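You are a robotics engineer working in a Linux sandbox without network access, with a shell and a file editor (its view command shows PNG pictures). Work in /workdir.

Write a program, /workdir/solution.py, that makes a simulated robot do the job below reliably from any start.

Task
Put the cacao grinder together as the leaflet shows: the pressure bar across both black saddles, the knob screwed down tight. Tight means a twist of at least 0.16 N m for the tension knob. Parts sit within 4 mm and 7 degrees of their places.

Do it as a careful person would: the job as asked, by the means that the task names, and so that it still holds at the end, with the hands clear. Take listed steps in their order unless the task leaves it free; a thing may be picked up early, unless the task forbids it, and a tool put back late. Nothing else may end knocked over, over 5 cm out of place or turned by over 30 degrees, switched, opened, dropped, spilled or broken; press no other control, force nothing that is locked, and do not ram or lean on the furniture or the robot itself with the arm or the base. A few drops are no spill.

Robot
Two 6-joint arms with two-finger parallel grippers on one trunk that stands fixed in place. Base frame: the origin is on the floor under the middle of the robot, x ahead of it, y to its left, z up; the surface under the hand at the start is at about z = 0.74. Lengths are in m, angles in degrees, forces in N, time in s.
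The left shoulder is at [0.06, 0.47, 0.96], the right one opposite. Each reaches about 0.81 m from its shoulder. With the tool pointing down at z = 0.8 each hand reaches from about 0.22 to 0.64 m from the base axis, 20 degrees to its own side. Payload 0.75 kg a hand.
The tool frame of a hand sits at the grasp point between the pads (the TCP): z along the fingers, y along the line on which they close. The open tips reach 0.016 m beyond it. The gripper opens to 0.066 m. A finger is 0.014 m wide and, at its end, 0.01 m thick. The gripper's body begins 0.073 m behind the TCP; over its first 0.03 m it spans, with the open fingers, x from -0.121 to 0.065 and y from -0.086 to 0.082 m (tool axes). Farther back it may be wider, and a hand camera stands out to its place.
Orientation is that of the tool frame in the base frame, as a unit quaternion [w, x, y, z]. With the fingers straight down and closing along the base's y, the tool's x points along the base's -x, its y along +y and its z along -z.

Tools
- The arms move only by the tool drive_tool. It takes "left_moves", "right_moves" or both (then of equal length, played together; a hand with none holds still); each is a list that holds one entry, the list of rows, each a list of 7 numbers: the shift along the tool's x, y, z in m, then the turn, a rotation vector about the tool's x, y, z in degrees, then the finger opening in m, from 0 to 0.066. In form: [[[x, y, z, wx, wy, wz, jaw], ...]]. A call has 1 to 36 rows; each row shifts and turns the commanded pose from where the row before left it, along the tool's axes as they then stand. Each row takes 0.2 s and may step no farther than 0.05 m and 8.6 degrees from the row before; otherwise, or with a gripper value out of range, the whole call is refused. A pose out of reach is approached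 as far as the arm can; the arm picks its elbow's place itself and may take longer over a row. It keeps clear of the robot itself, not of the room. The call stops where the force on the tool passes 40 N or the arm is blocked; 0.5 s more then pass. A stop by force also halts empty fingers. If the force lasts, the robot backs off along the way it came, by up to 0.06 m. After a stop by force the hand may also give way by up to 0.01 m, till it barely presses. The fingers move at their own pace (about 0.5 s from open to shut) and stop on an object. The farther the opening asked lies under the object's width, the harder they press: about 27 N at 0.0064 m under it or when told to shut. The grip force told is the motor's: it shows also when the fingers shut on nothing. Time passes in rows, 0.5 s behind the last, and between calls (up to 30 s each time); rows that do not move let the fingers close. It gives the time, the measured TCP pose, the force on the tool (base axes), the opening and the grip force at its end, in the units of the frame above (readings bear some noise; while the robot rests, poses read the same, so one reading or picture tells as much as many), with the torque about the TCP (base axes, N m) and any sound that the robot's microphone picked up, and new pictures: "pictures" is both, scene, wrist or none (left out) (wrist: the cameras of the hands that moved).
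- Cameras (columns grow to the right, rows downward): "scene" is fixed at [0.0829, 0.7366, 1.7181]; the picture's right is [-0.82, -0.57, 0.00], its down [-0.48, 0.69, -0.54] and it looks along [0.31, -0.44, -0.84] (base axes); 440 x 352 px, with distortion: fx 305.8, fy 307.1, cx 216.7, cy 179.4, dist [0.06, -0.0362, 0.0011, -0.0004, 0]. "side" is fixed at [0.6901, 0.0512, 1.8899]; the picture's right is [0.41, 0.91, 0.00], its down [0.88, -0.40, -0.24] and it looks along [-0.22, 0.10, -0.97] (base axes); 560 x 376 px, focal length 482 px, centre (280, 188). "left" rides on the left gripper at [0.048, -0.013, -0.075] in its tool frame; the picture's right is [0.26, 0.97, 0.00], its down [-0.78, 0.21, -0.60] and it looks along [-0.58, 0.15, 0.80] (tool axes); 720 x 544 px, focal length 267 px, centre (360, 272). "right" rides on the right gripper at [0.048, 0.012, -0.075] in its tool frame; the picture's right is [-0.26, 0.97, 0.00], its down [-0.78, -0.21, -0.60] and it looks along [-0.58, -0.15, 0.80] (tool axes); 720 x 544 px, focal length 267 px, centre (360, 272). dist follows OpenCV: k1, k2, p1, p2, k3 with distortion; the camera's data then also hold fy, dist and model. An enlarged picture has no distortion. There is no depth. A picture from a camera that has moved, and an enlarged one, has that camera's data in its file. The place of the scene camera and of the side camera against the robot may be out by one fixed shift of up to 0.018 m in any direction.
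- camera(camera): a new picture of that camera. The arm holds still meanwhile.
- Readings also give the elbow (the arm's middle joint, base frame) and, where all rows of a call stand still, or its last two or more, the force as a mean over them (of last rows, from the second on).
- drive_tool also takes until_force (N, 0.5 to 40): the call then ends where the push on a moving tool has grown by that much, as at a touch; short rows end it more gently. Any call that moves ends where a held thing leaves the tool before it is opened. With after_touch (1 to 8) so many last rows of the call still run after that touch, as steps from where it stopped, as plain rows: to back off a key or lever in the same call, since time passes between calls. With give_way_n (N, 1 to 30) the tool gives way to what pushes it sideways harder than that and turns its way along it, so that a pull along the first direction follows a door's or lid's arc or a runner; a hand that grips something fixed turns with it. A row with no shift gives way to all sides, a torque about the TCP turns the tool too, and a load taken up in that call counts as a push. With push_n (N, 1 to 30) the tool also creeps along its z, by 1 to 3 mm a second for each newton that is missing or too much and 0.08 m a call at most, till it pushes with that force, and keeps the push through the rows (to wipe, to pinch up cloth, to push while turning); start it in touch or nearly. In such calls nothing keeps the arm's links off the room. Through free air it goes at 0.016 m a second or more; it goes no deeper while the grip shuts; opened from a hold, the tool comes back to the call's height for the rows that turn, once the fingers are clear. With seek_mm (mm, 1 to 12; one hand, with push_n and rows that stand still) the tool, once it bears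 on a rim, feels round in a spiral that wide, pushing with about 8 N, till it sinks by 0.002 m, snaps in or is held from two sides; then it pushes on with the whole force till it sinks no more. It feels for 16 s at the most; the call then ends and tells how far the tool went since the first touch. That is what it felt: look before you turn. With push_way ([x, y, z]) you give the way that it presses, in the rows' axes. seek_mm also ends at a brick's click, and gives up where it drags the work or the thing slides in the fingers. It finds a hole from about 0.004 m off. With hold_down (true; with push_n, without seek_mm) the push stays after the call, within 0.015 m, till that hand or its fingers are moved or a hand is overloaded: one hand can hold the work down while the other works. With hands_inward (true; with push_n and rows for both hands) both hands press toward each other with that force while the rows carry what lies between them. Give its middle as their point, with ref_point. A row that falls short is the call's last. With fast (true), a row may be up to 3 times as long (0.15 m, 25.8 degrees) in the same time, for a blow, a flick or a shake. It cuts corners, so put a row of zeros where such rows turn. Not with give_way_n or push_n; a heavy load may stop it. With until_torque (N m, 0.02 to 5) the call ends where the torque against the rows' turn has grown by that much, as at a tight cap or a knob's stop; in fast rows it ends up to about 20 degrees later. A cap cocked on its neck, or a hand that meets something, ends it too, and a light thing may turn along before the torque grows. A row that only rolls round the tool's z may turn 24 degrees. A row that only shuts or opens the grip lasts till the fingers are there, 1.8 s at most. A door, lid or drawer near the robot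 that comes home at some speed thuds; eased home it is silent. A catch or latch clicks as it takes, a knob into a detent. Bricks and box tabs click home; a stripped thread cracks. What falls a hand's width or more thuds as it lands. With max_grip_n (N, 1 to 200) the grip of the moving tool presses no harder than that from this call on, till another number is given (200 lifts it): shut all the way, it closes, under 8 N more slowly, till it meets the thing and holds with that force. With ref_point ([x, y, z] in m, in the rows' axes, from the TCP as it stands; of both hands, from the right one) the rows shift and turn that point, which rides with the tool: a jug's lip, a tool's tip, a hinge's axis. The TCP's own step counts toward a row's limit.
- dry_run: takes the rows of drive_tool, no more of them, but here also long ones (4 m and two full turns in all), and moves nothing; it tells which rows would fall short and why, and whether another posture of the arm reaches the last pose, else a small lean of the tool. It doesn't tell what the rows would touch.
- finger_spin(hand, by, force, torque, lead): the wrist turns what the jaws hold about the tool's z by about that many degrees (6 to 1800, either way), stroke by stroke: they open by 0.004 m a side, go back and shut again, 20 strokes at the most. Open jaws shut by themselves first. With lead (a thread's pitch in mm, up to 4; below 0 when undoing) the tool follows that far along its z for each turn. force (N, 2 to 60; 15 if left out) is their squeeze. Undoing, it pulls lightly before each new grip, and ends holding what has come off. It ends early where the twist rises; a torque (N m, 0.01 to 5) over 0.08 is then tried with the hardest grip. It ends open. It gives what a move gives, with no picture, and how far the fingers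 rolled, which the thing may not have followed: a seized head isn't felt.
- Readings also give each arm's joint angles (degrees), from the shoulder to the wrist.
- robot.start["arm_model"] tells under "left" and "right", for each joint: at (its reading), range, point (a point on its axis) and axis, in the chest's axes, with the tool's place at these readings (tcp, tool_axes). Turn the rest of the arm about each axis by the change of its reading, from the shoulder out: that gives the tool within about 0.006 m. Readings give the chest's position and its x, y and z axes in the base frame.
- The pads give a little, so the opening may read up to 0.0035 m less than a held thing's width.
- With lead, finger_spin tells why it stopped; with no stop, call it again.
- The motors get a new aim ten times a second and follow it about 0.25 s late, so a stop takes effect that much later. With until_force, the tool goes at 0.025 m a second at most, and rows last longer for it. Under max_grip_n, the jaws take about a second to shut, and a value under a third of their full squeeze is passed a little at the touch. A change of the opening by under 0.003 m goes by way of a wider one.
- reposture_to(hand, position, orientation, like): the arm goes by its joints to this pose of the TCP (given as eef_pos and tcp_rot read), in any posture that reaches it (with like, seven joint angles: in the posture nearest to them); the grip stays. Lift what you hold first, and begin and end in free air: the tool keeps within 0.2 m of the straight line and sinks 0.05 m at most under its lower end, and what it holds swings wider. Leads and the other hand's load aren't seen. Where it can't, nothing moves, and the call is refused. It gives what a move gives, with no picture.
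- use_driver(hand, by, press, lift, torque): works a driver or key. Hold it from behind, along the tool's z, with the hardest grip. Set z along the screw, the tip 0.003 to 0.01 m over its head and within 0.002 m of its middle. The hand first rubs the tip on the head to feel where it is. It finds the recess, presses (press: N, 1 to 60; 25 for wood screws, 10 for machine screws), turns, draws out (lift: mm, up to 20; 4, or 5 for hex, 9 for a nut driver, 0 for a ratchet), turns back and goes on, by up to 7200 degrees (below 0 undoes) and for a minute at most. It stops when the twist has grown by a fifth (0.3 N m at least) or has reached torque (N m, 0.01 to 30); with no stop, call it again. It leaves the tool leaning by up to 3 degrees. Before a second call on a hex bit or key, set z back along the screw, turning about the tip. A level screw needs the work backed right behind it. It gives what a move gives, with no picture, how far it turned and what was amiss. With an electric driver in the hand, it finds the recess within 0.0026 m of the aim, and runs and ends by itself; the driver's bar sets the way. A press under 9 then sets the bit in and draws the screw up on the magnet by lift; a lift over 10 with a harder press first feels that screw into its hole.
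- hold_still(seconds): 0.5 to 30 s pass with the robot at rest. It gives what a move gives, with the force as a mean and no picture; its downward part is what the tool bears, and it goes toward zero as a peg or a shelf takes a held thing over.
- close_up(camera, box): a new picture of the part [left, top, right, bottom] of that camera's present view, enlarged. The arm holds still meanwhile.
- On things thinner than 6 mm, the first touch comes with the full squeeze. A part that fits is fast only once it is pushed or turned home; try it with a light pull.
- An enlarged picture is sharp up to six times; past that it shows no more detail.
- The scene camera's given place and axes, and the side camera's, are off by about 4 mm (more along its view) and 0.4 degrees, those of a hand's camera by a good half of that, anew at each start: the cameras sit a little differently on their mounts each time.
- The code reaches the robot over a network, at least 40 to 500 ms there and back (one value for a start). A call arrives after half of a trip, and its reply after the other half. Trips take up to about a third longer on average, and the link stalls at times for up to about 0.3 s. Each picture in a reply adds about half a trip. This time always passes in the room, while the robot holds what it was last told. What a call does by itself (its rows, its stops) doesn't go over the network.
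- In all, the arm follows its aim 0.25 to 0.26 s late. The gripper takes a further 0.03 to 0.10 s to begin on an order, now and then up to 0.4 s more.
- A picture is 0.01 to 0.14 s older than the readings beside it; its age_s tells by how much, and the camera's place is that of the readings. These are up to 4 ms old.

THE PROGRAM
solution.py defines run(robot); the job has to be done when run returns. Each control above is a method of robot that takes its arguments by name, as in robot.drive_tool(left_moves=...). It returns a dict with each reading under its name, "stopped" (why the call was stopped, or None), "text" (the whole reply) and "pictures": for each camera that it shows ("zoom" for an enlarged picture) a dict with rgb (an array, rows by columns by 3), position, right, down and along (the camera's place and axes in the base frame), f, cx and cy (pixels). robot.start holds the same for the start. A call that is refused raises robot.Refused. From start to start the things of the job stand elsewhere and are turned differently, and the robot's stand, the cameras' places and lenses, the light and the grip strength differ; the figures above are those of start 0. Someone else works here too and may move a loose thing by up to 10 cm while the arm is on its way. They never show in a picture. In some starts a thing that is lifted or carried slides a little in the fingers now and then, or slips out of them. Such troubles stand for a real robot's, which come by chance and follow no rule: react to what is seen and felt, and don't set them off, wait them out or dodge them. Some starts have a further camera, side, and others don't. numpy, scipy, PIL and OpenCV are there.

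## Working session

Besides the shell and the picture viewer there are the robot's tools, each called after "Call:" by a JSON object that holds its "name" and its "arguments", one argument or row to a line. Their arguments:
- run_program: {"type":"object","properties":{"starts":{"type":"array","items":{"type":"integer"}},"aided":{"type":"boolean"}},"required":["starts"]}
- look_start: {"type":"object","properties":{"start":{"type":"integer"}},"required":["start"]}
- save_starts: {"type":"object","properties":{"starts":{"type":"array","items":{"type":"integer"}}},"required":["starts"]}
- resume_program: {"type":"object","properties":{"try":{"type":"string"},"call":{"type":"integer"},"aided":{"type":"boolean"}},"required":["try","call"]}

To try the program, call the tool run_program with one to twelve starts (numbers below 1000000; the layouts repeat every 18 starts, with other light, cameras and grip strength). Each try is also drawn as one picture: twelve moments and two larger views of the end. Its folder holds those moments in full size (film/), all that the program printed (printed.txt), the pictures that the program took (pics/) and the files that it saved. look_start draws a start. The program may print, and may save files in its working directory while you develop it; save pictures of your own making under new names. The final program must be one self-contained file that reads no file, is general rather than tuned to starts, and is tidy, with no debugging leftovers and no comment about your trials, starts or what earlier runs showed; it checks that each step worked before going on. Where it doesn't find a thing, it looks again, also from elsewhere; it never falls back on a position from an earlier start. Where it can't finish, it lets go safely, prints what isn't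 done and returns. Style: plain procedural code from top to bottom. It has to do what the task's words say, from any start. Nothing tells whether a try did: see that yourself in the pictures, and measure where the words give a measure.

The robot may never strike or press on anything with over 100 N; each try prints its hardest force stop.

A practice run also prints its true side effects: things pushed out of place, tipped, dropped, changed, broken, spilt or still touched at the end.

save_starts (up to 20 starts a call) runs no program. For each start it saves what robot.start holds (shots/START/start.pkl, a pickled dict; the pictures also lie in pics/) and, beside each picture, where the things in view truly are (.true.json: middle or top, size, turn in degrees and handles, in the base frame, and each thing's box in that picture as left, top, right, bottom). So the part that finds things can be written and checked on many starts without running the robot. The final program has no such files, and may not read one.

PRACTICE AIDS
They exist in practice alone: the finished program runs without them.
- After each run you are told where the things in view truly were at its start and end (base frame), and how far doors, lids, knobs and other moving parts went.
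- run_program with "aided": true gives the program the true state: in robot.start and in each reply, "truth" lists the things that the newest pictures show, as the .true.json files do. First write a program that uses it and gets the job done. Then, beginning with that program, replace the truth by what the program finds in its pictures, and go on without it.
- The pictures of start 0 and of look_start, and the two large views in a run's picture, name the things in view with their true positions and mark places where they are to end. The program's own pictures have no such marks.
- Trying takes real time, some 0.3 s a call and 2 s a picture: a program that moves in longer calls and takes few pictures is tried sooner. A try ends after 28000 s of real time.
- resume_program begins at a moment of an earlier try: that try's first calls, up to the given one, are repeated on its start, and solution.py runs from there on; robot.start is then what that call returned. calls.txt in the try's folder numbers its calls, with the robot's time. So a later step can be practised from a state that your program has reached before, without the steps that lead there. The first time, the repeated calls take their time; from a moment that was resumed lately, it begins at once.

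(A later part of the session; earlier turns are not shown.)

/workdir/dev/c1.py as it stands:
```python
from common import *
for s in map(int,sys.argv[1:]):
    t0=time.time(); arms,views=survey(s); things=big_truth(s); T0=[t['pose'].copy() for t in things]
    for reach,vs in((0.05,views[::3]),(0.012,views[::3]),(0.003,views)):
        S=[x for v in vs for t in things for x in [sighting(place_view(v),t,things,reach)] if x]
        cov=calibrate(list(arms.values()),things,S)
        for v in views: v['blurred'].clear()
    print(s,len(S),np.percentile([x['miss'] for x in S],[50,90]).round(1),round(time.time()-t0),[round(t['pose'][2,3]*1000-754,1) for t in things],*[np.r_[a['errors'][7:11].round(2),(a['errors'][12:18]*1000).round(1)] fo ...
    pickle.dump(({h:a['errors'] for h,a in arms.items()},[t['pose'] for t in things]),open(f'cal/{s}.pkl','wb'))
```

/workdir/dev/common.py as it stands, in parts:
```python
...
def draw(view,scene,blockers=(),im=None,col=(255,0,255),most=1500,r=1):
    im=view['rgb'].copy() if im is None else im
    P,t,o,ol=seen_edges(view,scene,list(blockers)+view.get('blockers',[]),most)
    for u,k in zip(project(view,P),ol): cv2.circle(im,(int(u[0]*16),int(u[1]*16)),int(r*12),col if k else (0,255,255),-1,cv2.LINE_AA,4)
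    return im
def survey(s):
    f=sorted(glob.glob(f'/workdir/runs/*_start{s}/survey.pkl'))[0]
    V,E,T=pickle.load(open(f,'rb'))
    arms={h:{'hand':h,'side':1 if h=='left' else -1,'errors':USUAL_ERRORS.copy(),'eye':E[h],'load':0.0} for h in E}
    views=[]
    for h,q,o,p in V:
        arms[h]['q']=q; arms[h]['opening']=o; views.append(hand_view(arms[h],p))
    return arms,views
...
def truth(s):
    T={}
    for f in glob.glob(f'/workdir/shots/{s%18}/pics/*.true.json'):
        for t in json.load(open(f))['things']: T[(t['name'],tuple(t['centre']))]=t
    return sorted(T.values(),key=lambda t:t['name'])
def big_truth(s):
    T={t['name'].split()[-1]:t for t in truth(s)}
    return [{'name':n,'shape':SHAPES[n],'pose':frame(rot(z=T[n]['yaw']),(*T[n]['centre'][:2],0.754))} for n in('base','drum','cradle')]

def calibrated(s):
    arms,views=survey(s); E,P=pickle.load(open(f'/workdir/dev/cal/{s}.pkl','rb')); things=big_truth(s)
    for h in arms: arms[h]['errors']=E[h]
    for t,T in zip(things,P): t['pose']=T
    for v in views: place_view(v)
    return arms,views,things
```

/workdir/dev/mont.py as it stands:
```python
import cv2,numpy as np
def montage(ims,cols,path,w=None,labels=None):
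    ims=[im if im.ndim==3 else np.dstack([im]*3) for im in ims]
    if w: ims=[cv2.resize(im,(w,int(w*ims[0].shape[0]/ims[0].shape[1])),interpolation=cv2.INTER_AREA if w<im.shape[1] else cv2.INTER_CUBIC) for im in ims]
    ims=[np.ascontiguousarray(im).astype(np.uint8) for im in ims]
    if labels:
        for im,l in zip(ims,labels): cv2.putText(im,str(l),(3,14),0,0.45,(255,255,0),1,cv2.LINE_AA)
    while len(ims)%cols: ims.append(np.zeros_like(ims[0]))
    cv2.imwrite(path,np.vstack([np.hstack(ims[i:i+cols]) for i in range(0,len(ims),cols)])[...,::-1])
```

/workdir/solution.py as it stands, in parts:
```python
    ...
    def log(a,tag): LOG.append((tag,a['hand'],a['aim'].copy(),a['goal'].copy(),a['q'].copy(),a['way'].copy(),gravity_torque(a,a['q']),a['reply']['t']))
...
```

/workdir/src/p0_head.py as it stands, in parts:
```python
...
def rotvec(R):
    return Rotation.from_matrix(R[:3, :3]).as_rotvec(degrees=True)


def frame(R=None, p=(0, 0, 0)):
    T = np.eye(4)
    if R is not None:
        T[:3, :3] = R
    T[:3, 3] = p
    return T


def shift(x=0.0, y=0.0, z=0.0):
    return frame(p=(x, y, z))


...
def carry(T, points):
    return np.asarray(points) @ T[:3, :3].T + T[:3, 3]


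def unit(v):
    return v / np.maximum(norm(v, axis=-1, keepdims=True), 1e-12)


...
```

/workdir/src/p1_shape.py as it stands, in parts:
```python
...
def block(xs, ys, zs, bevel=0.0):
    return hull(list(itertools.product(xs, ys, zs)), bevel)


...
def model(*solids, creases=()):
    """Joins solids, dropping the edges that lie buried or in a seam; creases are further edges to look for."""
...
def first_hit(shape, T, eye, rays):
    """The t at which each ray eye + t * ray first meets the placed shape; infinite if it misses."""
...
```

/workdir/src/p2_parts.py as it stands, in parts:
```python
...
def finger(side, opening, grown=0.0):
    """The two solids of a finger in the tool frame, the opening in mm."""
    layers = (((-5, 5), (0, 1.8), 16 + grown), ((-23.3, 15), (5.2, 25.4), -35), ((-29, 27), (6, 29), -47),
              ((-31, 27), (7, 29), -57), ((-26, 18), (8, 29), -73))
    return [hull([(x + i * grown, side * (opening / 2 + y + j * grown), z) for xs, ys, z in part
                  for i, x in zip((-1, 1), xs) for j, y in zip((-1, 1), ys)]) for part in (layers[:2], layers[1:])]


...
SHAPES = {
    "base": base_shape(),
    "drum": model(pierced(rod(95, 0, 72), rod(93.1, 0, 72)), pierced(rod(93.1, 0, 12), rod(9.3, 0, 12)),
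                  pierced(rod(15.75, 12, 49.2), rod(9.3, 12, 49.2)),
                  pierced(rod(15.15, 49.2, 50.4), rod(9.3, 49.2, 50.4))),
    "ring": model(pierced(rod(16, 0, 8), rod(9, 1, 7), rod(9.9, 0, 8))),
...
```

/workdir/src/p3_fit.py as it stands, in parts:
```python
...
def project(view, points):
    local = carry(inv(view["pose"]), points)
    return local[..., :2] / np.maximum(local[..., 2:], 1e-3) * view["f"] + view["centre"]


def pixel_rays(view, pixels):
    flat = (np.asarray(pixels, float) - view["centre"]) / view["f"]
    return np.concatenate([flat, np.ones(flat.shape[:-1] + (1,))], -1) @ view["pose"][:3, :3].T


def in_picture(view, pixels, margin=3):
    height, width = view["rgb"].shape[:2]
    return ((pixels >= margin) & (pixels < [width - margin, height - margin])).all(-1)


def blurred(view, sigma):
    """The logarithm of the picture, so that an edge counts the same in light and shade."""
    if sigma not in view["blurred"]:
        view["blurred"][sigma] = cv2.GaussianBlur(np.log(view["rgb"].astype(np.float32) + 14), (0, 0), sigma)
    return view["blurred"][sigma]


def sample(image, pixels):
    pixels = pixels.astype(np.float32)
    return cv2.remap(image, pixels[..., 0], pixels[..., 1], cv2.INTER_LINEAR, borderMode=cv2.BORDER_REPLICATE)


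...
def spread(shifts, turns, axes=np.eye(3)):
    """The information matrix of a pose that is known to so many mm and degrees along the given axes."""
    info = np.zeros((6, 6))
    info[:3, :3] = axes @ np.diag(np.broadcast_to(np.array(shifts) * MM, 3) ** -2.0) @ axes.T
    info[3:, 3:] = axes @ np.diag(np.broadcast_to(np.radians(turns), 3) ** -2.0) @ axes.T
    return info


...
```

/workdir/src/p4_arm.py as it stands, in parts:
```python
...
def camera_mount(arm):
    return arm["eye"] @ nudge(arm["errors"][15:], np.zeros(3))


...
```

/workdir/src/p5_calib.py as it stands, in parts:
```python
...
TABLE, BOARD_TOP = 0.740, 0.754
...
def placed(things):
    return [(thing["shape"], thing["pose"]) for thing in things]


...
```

View /tmp/m.png

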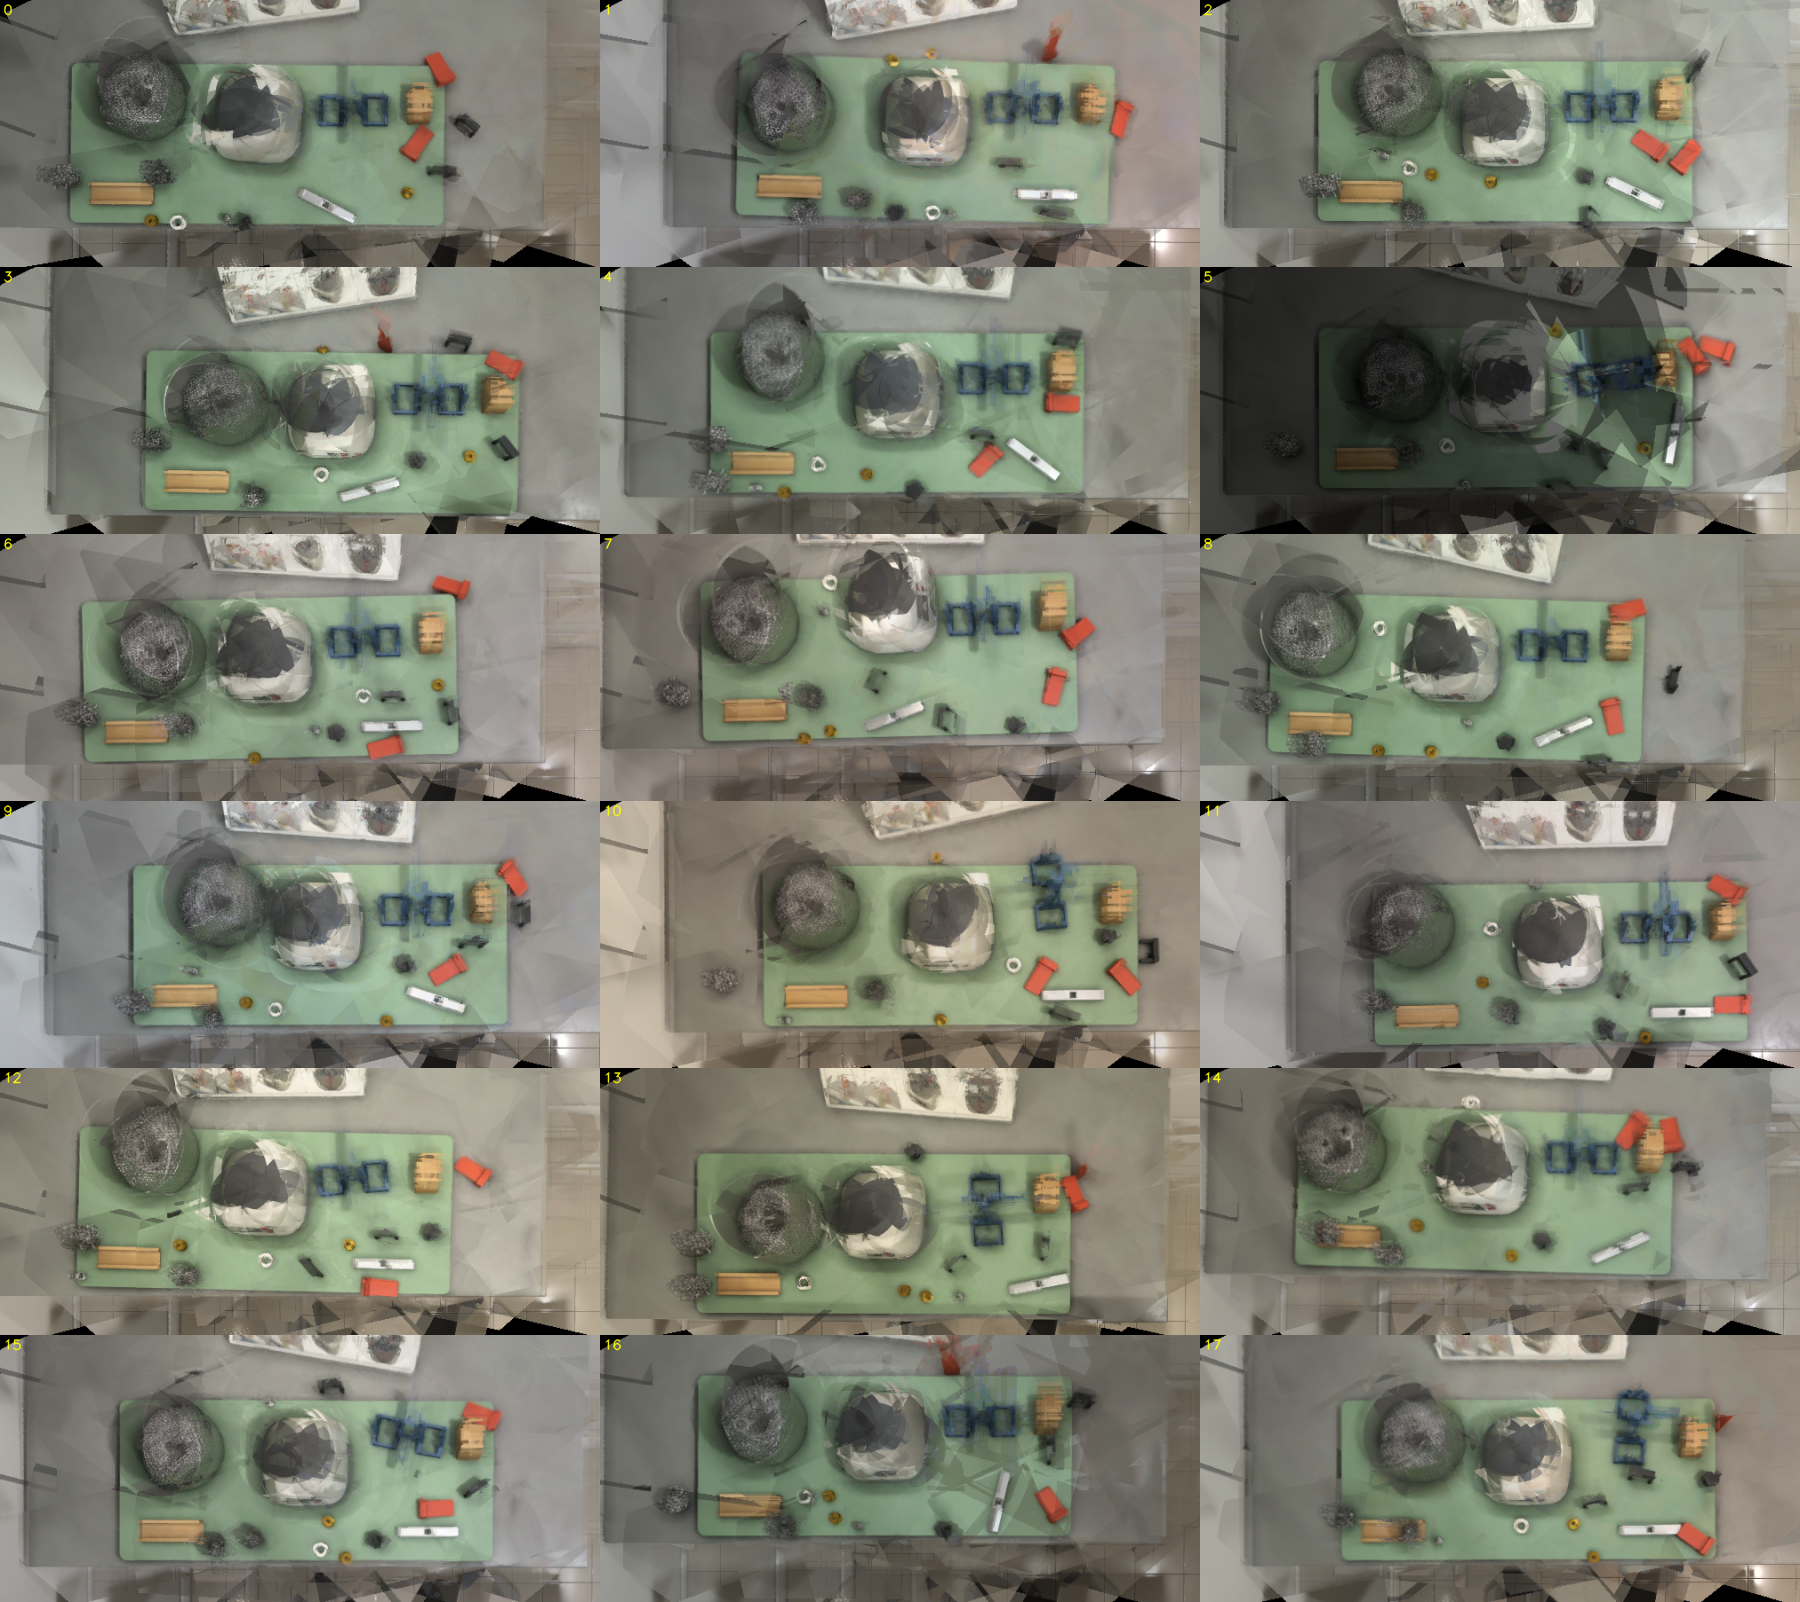

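```bash
cd /workdir
cat > src/p6_find.py <<'EOF'


# ---------------------------------------------------------------- finding the things

CELL = 3 * MM
GRID = np.stack(np.meshgrid(np.arange(0.2, 0.85, CELL), np.arange(-0.5, 0.95, CELL), indexing="ij"), -1)
# The ways in which each kind of thing can lie: its tilt (a rotation vector), and after how many degrees about
# the vertical it looks the same again.
RESTS = {
    "ring": [((0, 0, 0), 1), ((40, 0, 0), 360)],
    "seat": [((0, 0, 0), 1), ((40, 0, 0), 360)],
    "spring": [((0, 0, 0), 1), ((90, 0, 0), 180)],
    "knob": [((0, 0, 0), 72), ((180, 0, 0), 72), ((60, 0, 0), 360)],
    "runner": [((0, 90, 0), 180), ((25, 0, 0), 360)],
    "saddle": [((0, 0, 0), 180), ((180, 0, 0), 180), ((90, 0, 0), 360)],
    "scraper": [((85, 0, 0), 360), ((0, 0, 0), 180), ((180, 0, 0), 180), ((0, 88, 0), 360)],
    "bar": [((0, 0, 0), 180), ((90, 0, 0), 180)],
    "cradle": [((0, 0, 0), 180)], "drum": [((0, 0, 0), 1)], "base": [((0, 0, 0), 90)],
    "holder": [((0, 0, 0), 180)], "rest": [((0, 0, 0), 180)],
}


def make_thing(name, pose):
    return {"name": name, "shape": SHAPES[name], "pose": pose}


def surface_at(board, points):
    local = carry(inv(board["pose"]), points)
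    return np.where((np.abs(local[..., :2]) < board["shape"]["corners"].max(0)[:2]).all(-1), BOARD_TOP, TABLE)


def resting(shape, R, spot, surface):
    """The pose in which the shape, turned by R, lies on the surface with its middle over the spot."""
    centre = R @ shape["middle"]
    return frame(R, (spot[0] - centre[0], spot[1] - centre[1], surface - (shape["corners"] @ R[2]).min()))


def shows(view, points, things=()):
    """Which points lie in the picture with nothing known in front of them."""
    flat, eye = points.reshape(-1, 3), view["pose"][:3, 3]
    good = in_picture(view, project(view, flat)) & ((flat - eye) @ view["pose"][:3, 2] > 0.02)
    for shape, T in view["blockers"] + placed(things):
        good[good] = first_hit(shape, T, eye, flat[good] - eye) > 1
    return good.reshape(points.shape[:-1])


def from_above(view, height, things=()):
    """The picture's logarithm laid out on the level plane at this height, and where that is valid."""
    points = np.dstack([GRID, np.broadcast_to(height, GRID.shape[:2])])
    image = sample(blurred(view, 0.8), project(view, points))
    sight = view["pose"][:3, 3] - points
    return image, shows(view, points, things) & (unit(sight)[..., 2] > 0.5) & (norm(sight, axis=-1) < 0.6)


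def find_board(views, things):
    votes, count = np.zeros(GRID.shape[:2]), np.zeros(GRID.shape[:2])
    for view in views:
        image, valid = from_above(view, BOARD_TOP, things)
        votes += valid * (image[..., 1] - image[..., ::2].mean(-1) > 0.16)
        count += valid
    green = cv2.morphologyEx((votes > 0.5 * count + 0.1).astype(np.uint8), cv2.MORPH_OPEN, np.ones((4, 4)))
    green = cv2.morphologyEx(green, cv2.MORPH_CLOSE, np.ones((15, 15)))
    _, labels, stats, _ = cv2.connectedComponentsWithStats(green)
    (x, y), sides, angle = cv2.minAreaRect(GRID[labels == 1 + stats[1:, 4].argmax()].astype(np.float32))
    board = make_thing("board", frame(rot(z=angle + 90 * (sides[0] < sides[1])), (x, y, TABLE)))
    board["pose"] = fit(views, placed([board]), spread((20, 20, 0.5), (0.1, 0.1, 3)), 0.012, placed(things))[0] @ board["pose"]
    return board


def busy_spots(views, board, things):
    """The spots on the table where the views agree that something with corners or curves lies, clearest first."""
    height = surface_at(board, np.dstack([GRID, GRID[..., 0]])) + 4 * MM
    layers = []
    for view in views:
        image, valid = from_above(view, BOARD_TOP, things)
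        valid = cv2.erode(valid.astype(np.float32), np.ones((5, 5)))
        gx, gy = (cv2.Sobel(image, -1, *way) / 4 * valid[..., None] for way in ((1, 0), (0, 1)))
        xx, xy, yy = (cv2.GaussianBlur(product.mean(2), (0, 0), 3) for product in (gx * gx, gx * gy, gy * gy))
        weaker = np.sqrt(np.maximum((xx + yy) / 2 - 1.1 * np.hypot((xx - yy) / 2, xy), 0))
        layers.append((np.minimum(weaker, 0.12), cv2.GaussianBlur(valid, (0, 0), 3) ** 3))
    busy = np.exp(sum(weight * np.log(layer + 0.01) for layer, weight in layers) + 0.2 * np.log(0.01))
    busy = np.exp((sum(weight * np.log(layer + 0.01) for layer, weight in layers) + 0.3 * np.log(0.01))
                  / (sum(weight for _, weight in layers) + 0.3))
    peaks = np.nonzero((busy >= cv2.dilate(busy, np.ones((9, 9)))) & (busy > 0.025))
    order = np.argsort(-busy[peaks])
    return np.column_stack([GRID[peaks], height[peaks]])[order], busy
EOF
python3 - <<'EOF'
s=open('/workdir/src/p2_parts.py').read()
s=s.replace('''12.5)),
}''','''12.5)),
    "board": model(block((-420, 420), (-180, 180), (0, 14), 1.5)),
    "holder": model(block((-25, 25), (-38.5, 38.5), (0, 40))),
    "rest": model(block((-70, 70), (-24, 24), (0, 9))),
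}''')
open('/workdir/src/p2_parts.py','w').write(s)
EOF
cd dev; cat > f1.py <<'EOF'
from common import *
ims=[]
for s in map(int,sys.argv[1:]):
    arms,views,things=calibrated(s); t0=time.time(); board=find_board(views[::3],things); t1=time.time()
    spots,busy=busy_spots(views[::3],board,things)
    tr=truth(s); T0=big_truth(s); off=np.mean([t['pose'][:3,3]-u['pose'][:3,3] for t,u in zip(things,T0)],0)
    d=[(round(norm(spots[:,:2]-(t['centre']+off)[:2],axis=1).min()*1000),t['name'].split()[-1],int(norm(spots[:,:2]-(t['centre']+off)[:2],axis=1).argmin())) for t in tr if t['name'].split()[-1] in('ring','seat','spring','knob','runner','saddle','scraper','bar')]
    print(s,board['pose'][:3,3],rotvec(board['pose']).round(1),round(t1-t0,1),round(time.time()-t1,1),len(spots),[x for x in d if x[0]>12],max(x[2] for x in d))
    im=np.dstack([np.clip(busy[::-1,::-1]/0.12*255,0,255)]*3).astype(np.uint8).copy()
    for p in spots: cv2.circle(im,(int(im.shape[1]-1-(p[1]+0.5)/CELL),int(im.shape[0]-1-(p[0]-0.2)/CELL)),1,(255,0,0),-1)
    ims.append(im)
montage(ims,3,'/tmp/m.png',labels=sys.argv[1:])
EOF
python3 f1.py 0 1 3 5 11 15
```

```text
0 [0.476 0.322 0.74 ] [ 0.   0.1 89.5] 1.4 1.0 373 [(33, 'scraper', 0), (33, 'scraper', 6), (15, 'bar', 9), (19, 'spring', 10), (16, 'saddle', 7), (19, 'saddle', 25), (18, 'seat', 8), (20, 'runner', 26), (14, 'knob', 13), (19, 'ring', 24)] 121
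1 [0.449 0.411 0.74 ] [  0.1   0.  161.1] 1.1 1.1 143 [(22, 'scraper', 9), (13, 'bar', 8), (58, 'spring', 1), (15, 'saddle', 2), (15, 'saddle', 36), (15, 'seat', 4), (19, 'runner', 5), (17, 'runner', 18), (19, 'ring', 1)] 36
3 [0.429 0.154 0.74 ] [-0.   0.  89.2] 1.2 1.1 230 [(30, 'scraper', 25), (15, 'scraper', 16), (19, 'saddle', 23), (25, 'saddle', 15), (23, 'seat', 4), (19, 'seat', 7), (18, 'runner', 154), (17, 'ring', 11)] 182
5 [0.484 0.213 0.74 ] [-0.1  0.  90.2] 1.1 1.1 115 [(35, 'scraper', 11), (33, 'scraper', 14), (13, 'saddle', 20), (17, 'saddle', 7), (17, 'seat', 0), (16, 'seat', 5), (22, 'runner', 37), (17, 'knob', 1), (13, 'ring', 2)] 37
11 [0.274 0.436 0.74 ] [-0.   0.  89.8] 1.0 1.2 97 [(17, 'scraper', 39), (29, 'scraper', 43), (16, 'bar', 24), (22, 'saddle', 15), (21, 'seat', 0), (34, 'runner', 13)] 43
15 [0.43  0.468 0.74 ] [  0.1  -0.1 106.1] 1.1 1.2 219 [(35, 'scraper', 13), (35, 'scraper', 22), (17, 'bar', 16), (13, 'saddle', 1), (30, 'saddle', 18), (14, 'seat', 11), (15, 'ring', 5)] 23
```

View /tmp/m.png

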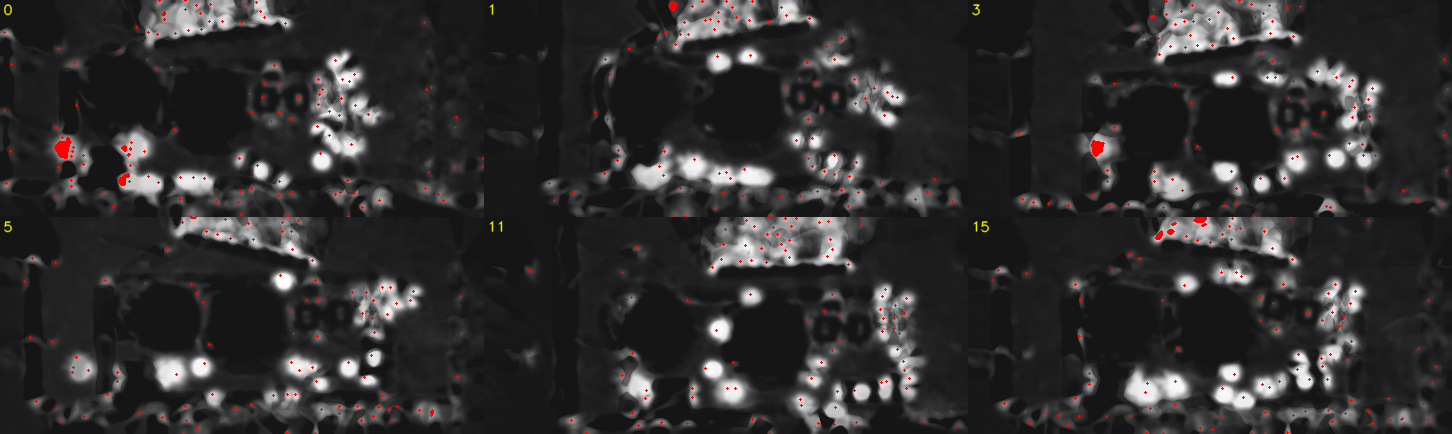

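```bash
cd /workdir; python3 - <<'EOF'
s=open('src/p6_find.py').read()
a=s.index('def from_above')
s=s[:a]+'''def from_above(view, height, things=()):
    """Brightness, greenness and warmth of the picture laid out at this height, and where they are valid."""
    points = np.dstack([GRID, np.broadcast_to(height, GRID.shape[:2])])
    sight = view["pose"][:3, 3] - points
    valid = (unit(sight)[..., 2] > 0.5) & (norm(sight, axis=-1) < 0.6)
    valid[valid] = shows(view, points[valid], things)
    return sample(blurred(view, 0.8), project(view, points)) @ TONES, valid


def smooth(image, sigma):
    return cv2.GaussianBlur(np.float32(image), (0, 0), sigma / CELL)


def mean_from_above(views, height, things=()):
    """The views' average from above, each taken against its grey, and how many views went into it."""
    total, count = 0, 0
    for view in views:
        image, valid = from_above(view, height, things)
        total, count = total + (image - view["arm"]["grey"]) * valid[..., None], count + valid
    return total / np.maximum(count, 1)[..., None], count


def measure_grey(arm, views):
    """Keeps how the bare table looks to this arm's camera: it is the less green of the two big surfaces."""
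    tones = np.vstack([image[valid & (GRID[..., 0] > 0.3)] for image, valid in
                       (from_above(view, TABLE) for view in views if view["arm"] is arm)])
    low, high = np.percentile(tones[:, 1], [25, 92])
    arm["grey"] = np.median(tones[tones[:, 1] < (low + high) / 2], axis=0)


def rough_spots(views):
    """Where the base, the drum and the cradle about are, told by their colours."""
    image, count = mean_from_above(views, BOARD_TOP + 0.05)
    light, green, warm = np.moveaxis(image, -1, 0)
    near = smooth(green > 0.15, 0.08) > 0.15
    ways = np.radians(np.arange(0, 360, 15))
    around = [np.roll(smooth(light, 0.006), (round(0.088 / CELL * np.cos(a)), round(0.088 / CELL * np.sin(a))), (0, 1))
              for a in ways]
    spots = {}
    for name, score in (("cradle", smooth(-warm, 0.03)), ("base", np.percentile(around, 25, axis=0) - smooth(light, 0.025)),
                        ("drum", smooth(np.minimum(-light, 0.5) - 3 * np.abs(green), 0.04))):
        free = near & (GRID[..., 0] > 0.36) & (count > 0)
        for spot in spots.values():
            free &= norm(GRID - spot, axis=-1) > 0.15
        spots[name] = GRID[free][score[free].argmax()]
    return spots


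def find_board(views, things):
    image, count = mean_from_above(views, BOARD_TOP, things)
    green = cv2.morphologyEx(np.uint8(image[..., 1] > 0.17), cv2.MORPH_OPEN, np.ones((4, 4)))
    for thing in things:
        green |= norm(GRID - thing["pose"][:2, 3], axis=-1) < 0.04
    _, labels, stats, _ = cv2.connectedComponentsWithStats(cv2.morphologyEx(green, cv2.MORPH_CLOSE, np.ones((15, 15))))
    (x, y), sides, angle = cv2.minAreaRect(np.float32(GRID[labels == 1 + stats[1:, 4].argmax()]))
    board = make_thing("board", frame(rot(z=angle + 90 * (sides[0] < sides[1])), (x, y, TABLE)))
    board["pose"] = fit(views, placed([board]), spread((20, 20, 0.5), (0.1, 0.1, 3)), 0.012, placed(things))[0] @ board["pose"]
    return board


def stand_out(views, board, things):
    """How clearly each place on the table differs from the bare surface in all the views that show it."""
    height = surface_at(board, np.dstack([GRID, GRID[..., 0]]))
    total, count = 0.3 * np.log(0.1), 0.3
    for view in views:
        image, valid = from_above(view, height + MM, things + [board])
        valid = cv2.erode(np.uint8(valid), np.ones((3, 3))) > 0
        for surface in (height == TABLE, height == BOARD_TOP):
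            usual = np.median(image[surface & valid], axis=0) if (surface & valid).sum() > 300 else None
            valid &= ~surface | (usual is not None)
            image[surface] -= 0 if usual is None else usual
        bare = valid * np.exp(-norm(image / [0.6, 0.15, 0.2], axis=-1) ** 2)
        image -= smooth(image * bare[..., None], 0.025) / (smooth(bare, 0.025)[..., None] + 0.02)
        fine = image[..., 0] - smooth(image[..., 0], 0.004)
        odd = np.hypot(norm(image / [1.2, 0.3, 0.5], axis=-1), np.sqrt(smooth(fine ** 2 * valid, 0.003)) / 0.3)
        total, count = total + valid * np.log(np.minimum(odd, 1) + 0.05), count + valid
    return np.exp(total / count), height
'''
s=s.replace("# The ways in","TONES = np.float32([[1 / 3, -0.5, 1], [1 / 3, 1, 0], [1 / 3, -0.5, -1]])\n# The ways in")
open('src/p6_find.py','w').write(s)
EOF
cd dev; cat > f1.py <<'EOF'
from common import *
ims=[]
for s in map(int,sys.argv[1:]):
    arms,views=survey(s); t0=time.time(); T0=big_truth(s)
    for a in arms.values(): measure_grey(a,views[::3])
    R=rough_spots(views[::3]); t1=time.time(); grey={h:a['grey'] for h,a in arms.items()}
    arms,views,things=calibrated(s)
    for h in arms: arms[h]['grey']=grey[h]
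    board=find_board(views[::3],things); t2=time.time()
    busy,h=stand_out(views[::3],board,things)
    print(s,[round(norm(R[t['name']]-t['pose'][:2,3])*1000) for t in T0],(board['pose'][:3,3]-things[0]['pose'][:3,3]),rotvec(board['pose']).round(1),np.diff([t0,t1,t2,time.time()]).round(1),*[g.round(2) for g in grey.values()])
    ims.append(np.dstack([np.clip(busy[::-1,::-1]*255,0,255)]*3).astype(np.uint8).copy())
montage(ims,3,f'/tmp/m{sys.argv[1]}.png',labels=sys.argv[1:])
EOF
python3 f1.py 0 1 2 3 4 5 6 7 8 > /tmp/a.txt & python3 f1.py 9 10 11 12 13 14 15 16 17 > /tmp/b.txt; wait; cat /tmp/a.txt /tmp/b.txt| sed 's/  */ /g'
```

```text
0 [431, 32, 271] [ 0.001 0.005 -0.015] [ 0. 0.1 90.2] [1.6 0.9 1. ] [4.95 0.02 0.04] [4.94 0.02 0.11]Traceback (most recent call last):
  File "/workdir/dev/f1.py", line 6, in <module>
    R=rough_spots(views[::3]); t1=time.time(); grey={h:a['grey'] for h,a in arms.items()}
  File "/workdir/src/p6_find.py", line 92, in rough_spots
    spots[name] = GRID[free][score[free].argmax()]
                             ~~~~~~~~~~~~~~~~~~^^
ValueError: attempt to get argmax of an empty sequence
Traceback (most recent call last):
  File "/workdir/dev/f1.py", line 6, in <module>
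    R=rough_spots(views[::3]); t1=time.time(); grey={h:a['grey'] for h,a in arms.items()}
  File "/workdir/src/p6_find.py", line 92, in rough_spots
    spots[name] = GRID[free][score[free].argmax()]
                             ~~~~~~~~~~~~~~~~~~^^
ValueError: attempt to get argmax of an empty sequence
```

View /tmp/m9.png

```text
The path /tmp/m9.png does not exist. Please provide a valid path.
```

```bash
cd /workdir/dev; cat > f2.py <<'EOF'
from common import *
ims=[]
for s in map(int,sys.argv[1:]):
    arms,views=survey(s)
    for a in arms.values(): measure_grey(a,views[::3]); print(a['grey'])
    im,c=mean_from_above(views[::3],BOARD_TOP+0.05)
    print(np.percentile(im[c>0],[5,25,50,75,95],axis=0).T)
    for k,sc in enumerate((150,600,300)): ims.append(np.clip(128+im[::-1,::-1,k]*sc,0,255))
montage(ims,3,f'/tmp/m.png')
EOF
python3 f2.py 0 1 5
```

```text
[4.951 0.025 0.035]
[4.936 0.021 0.106]
[[-0.559 -0.245 -0.086  0.018  0.19 ]
 [-0.011 -0.003  0.003  0.023  0.147]
 [-0.033 -0.006  0.003  0.03   0.111]]
[4.933 0.005 0.022]
[ 5.088 -0.006  0.146]
[[-0.528 -0.215 -0.025  0.077  0.27 ]
 [-0.014 -0.005  0.002  0.034  0.126]
 [-0.041 -0.02  -0.003  0.016  0.092]]
[4.049 0.02  0.037]
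[5.184 0.021 0.051]
[[-0.499 -0.155 -0.036  0.069  0.264]
 [-0.012 -0.002  0.005  0.03   0.138]
 [-0.032 -0.005  0.005  0.021  0.113]]
```

View /tmp/m.png

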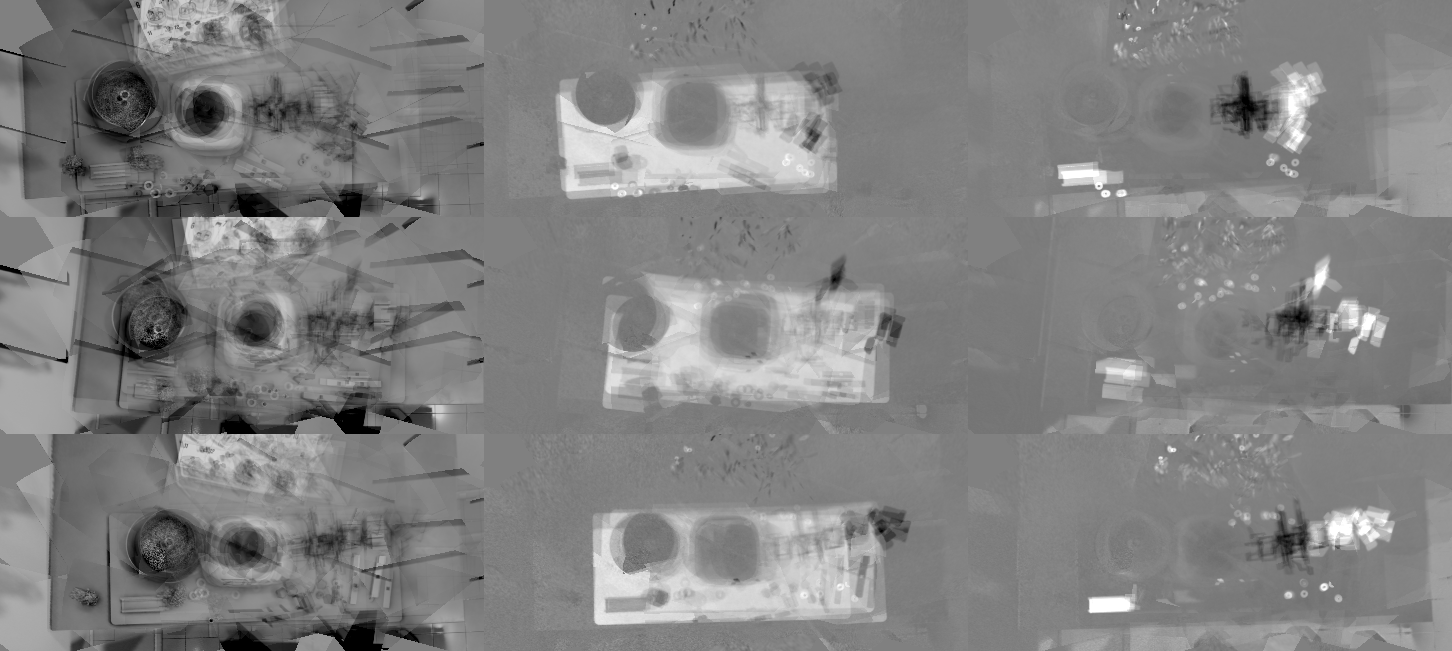

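```bash
cd /workdir/dev; cat > f3.py <<'EOF'
from common import *
ims=[]
for s,i in((1,0),(1,30),(0,0),(5,30)):
    arms,views,things=calibrated(s); v=views[i]
    u=np.stack(np.meshgrid(np.arange(720),np.arange(544)),-1).reshape(-1,2)
    m=(first_hit(*v['blockers'][0],v['pose'][:3,3],pixel_rays(v,u))<9).reshape(544,720).astype(np.uint8)
    im=(255*(v['rgb']/255)**0.6).astype(np.uint8); cs,_=cv2.findContours(m,cv2.RETR_LIST,cv2.CHAIN_APPROX_NONE); cv2.drawContours(im,cs,-1,(255,0,255),1); ims.append(im)
montage(ims,2,f'/tmp/m.png')
EOF
python3 f3.py
```

```text
(no output)
```

View /tmp/m.png

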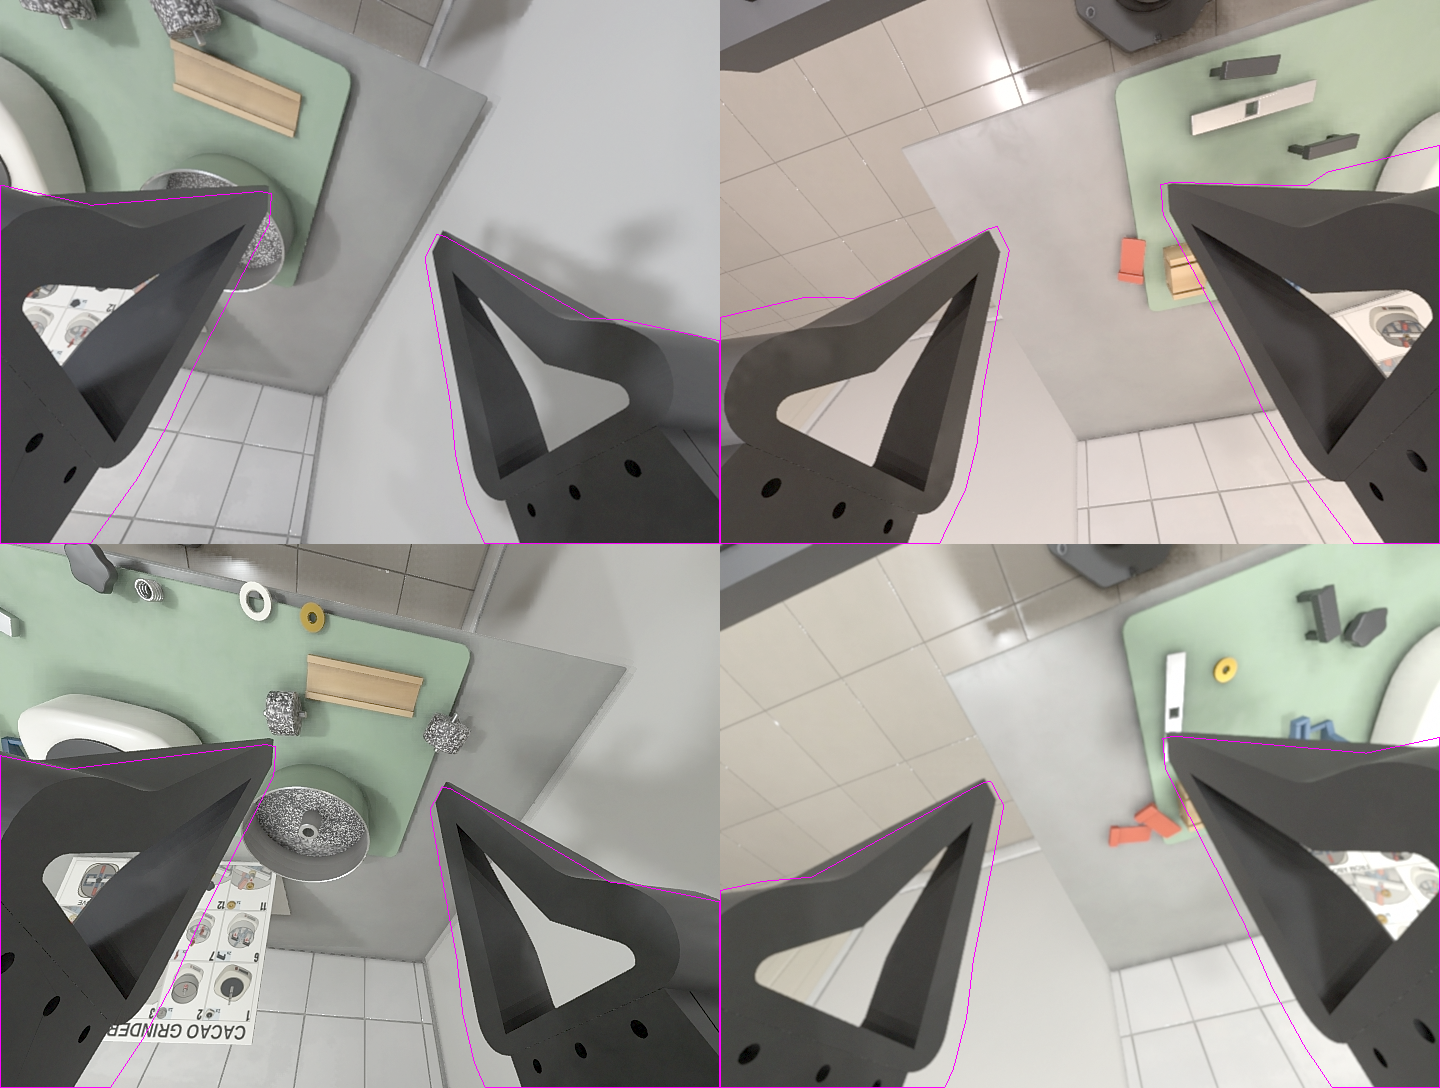

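```bash
cd /workdir/dev; cat > f4.py <<'EOF'
from common import *
def tipmodel(op):
    S=[]
    for side in(1,-1): S+=finger(side,op)
    M=model(*S); E=M['edges']; return {**M,'edges':E[E[:,2]>-0.030]}
R=[];ims=[]
for s in range(18):
    arms,views,things=calibrated(s)
    for h,a in arms.items():
        vs=[v for v in views if v['arm'] is a]; W=[]
        for k in range(3):
            g=vs[k::3]; im=np.sort(np.array([v['rgb'] for v in g]),0)[-2]
            W.append({**g[0],'rgb':im,'pose':camera_mount(a),'blockers':[],'blurred':{}})
        M=tipmodel(vs[0]['opening']*1000)
        mo,sh,info=fit(W[:1],[(M,np.eye(4))],spread(4,0.5),0.005,start=shift(x=0.002),pivot=np.array([0,0,0.012]))
        R.append(np.r_[(carry(mo,[0,0,.012])-[0,0,.012])*1000,rotvec(mo),sh,a['errors'][15:18]*1000,vs[0]['opening']*1000])
        if s in(0,1): ims.append(draw({**W[0],'rgb':(255*(W[0]['rgb']/255)**0.5).astype(np.uint8)},[(M,mo)],r=0.6)[130:400,100:620])
R=np.array(R); print(R.round(1)[:12]); print(R[::2].mean(0),R[::2].std(0)); print(R[1::2].mean(0),R[1::2].std(0))
montage(ims,2,'/tmp/m.png',w=780)
EOF
python3 f4.py
```

```text
[[ 3.4 -0.3  0.8 -0.1  0.1 -0.   0.8 -0.5 -1.5 -0.4 65.7]
 [ 3.7  0.3 -2.9  0.   0.   0.   0.9 -1.6  1.9  1.9 65.9]
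 [ 3.8 -0.1 -0.5 -0.1 -0.   0.1  0.8  1.9  2.  -0.5 66.1]
 [ 2.6  0.  -5.1  0.   0.3 -0.   0.9  0.4  5.7 -1.8 66.3]
 [ 3.2 -0.4  2.3 -0.   0.2  0.   0.8  1.4 -1.1  1.6 66. ]
 [ 2.8  1.1  1.8  0.1  0.2  0.   0.9  2.9  1.3 -0.1 66. ]
 [ 3.4 -0.4  0.5 -0.1  0.1 -0.   0.9 -1.  -0.1  0.9 65.8]
 [ 2.3 -0.2  0.4  0.1  0.2 -0.   0.8 -0.3 -1.  -4.1 66.2]
 [ 3.3  0.1 -0.9  0.1  0.2 -0.2  0.8  0.   0.3 -0.9 65.9]
 [ 4.1  0.   1.8 -0.  -0.1  0.3  0.9  0.1 -1.3 -2.  66. ]
 [ 3.5 -0.4 -0.4 -0.   0.1 -0.   0.8  1.  -2.7 -5.8 66.1]
 [ 3.6  0.2 -1.6  0.1  0.  -0.   0.9  1.  -0.3  2.6 65.9]]
[ 3.454 -0.317  0.761 -0.04   0.088 -0.045  0.832  0.809 -0.748  0.443 66.011] [0.273 0.26  0.989 0.085 0.048 0.106 0.029 1.61  1.313 2.162 0.124]
[ 3.32   0.257  0.114  0.086  0.09   0.055  0.88   0.29   0.261 -0.561 66.05 ] [0.77  0.489 1.963 0.056 0.121 0.155 0.028 1.898 1.993 2.642 0.146]
```

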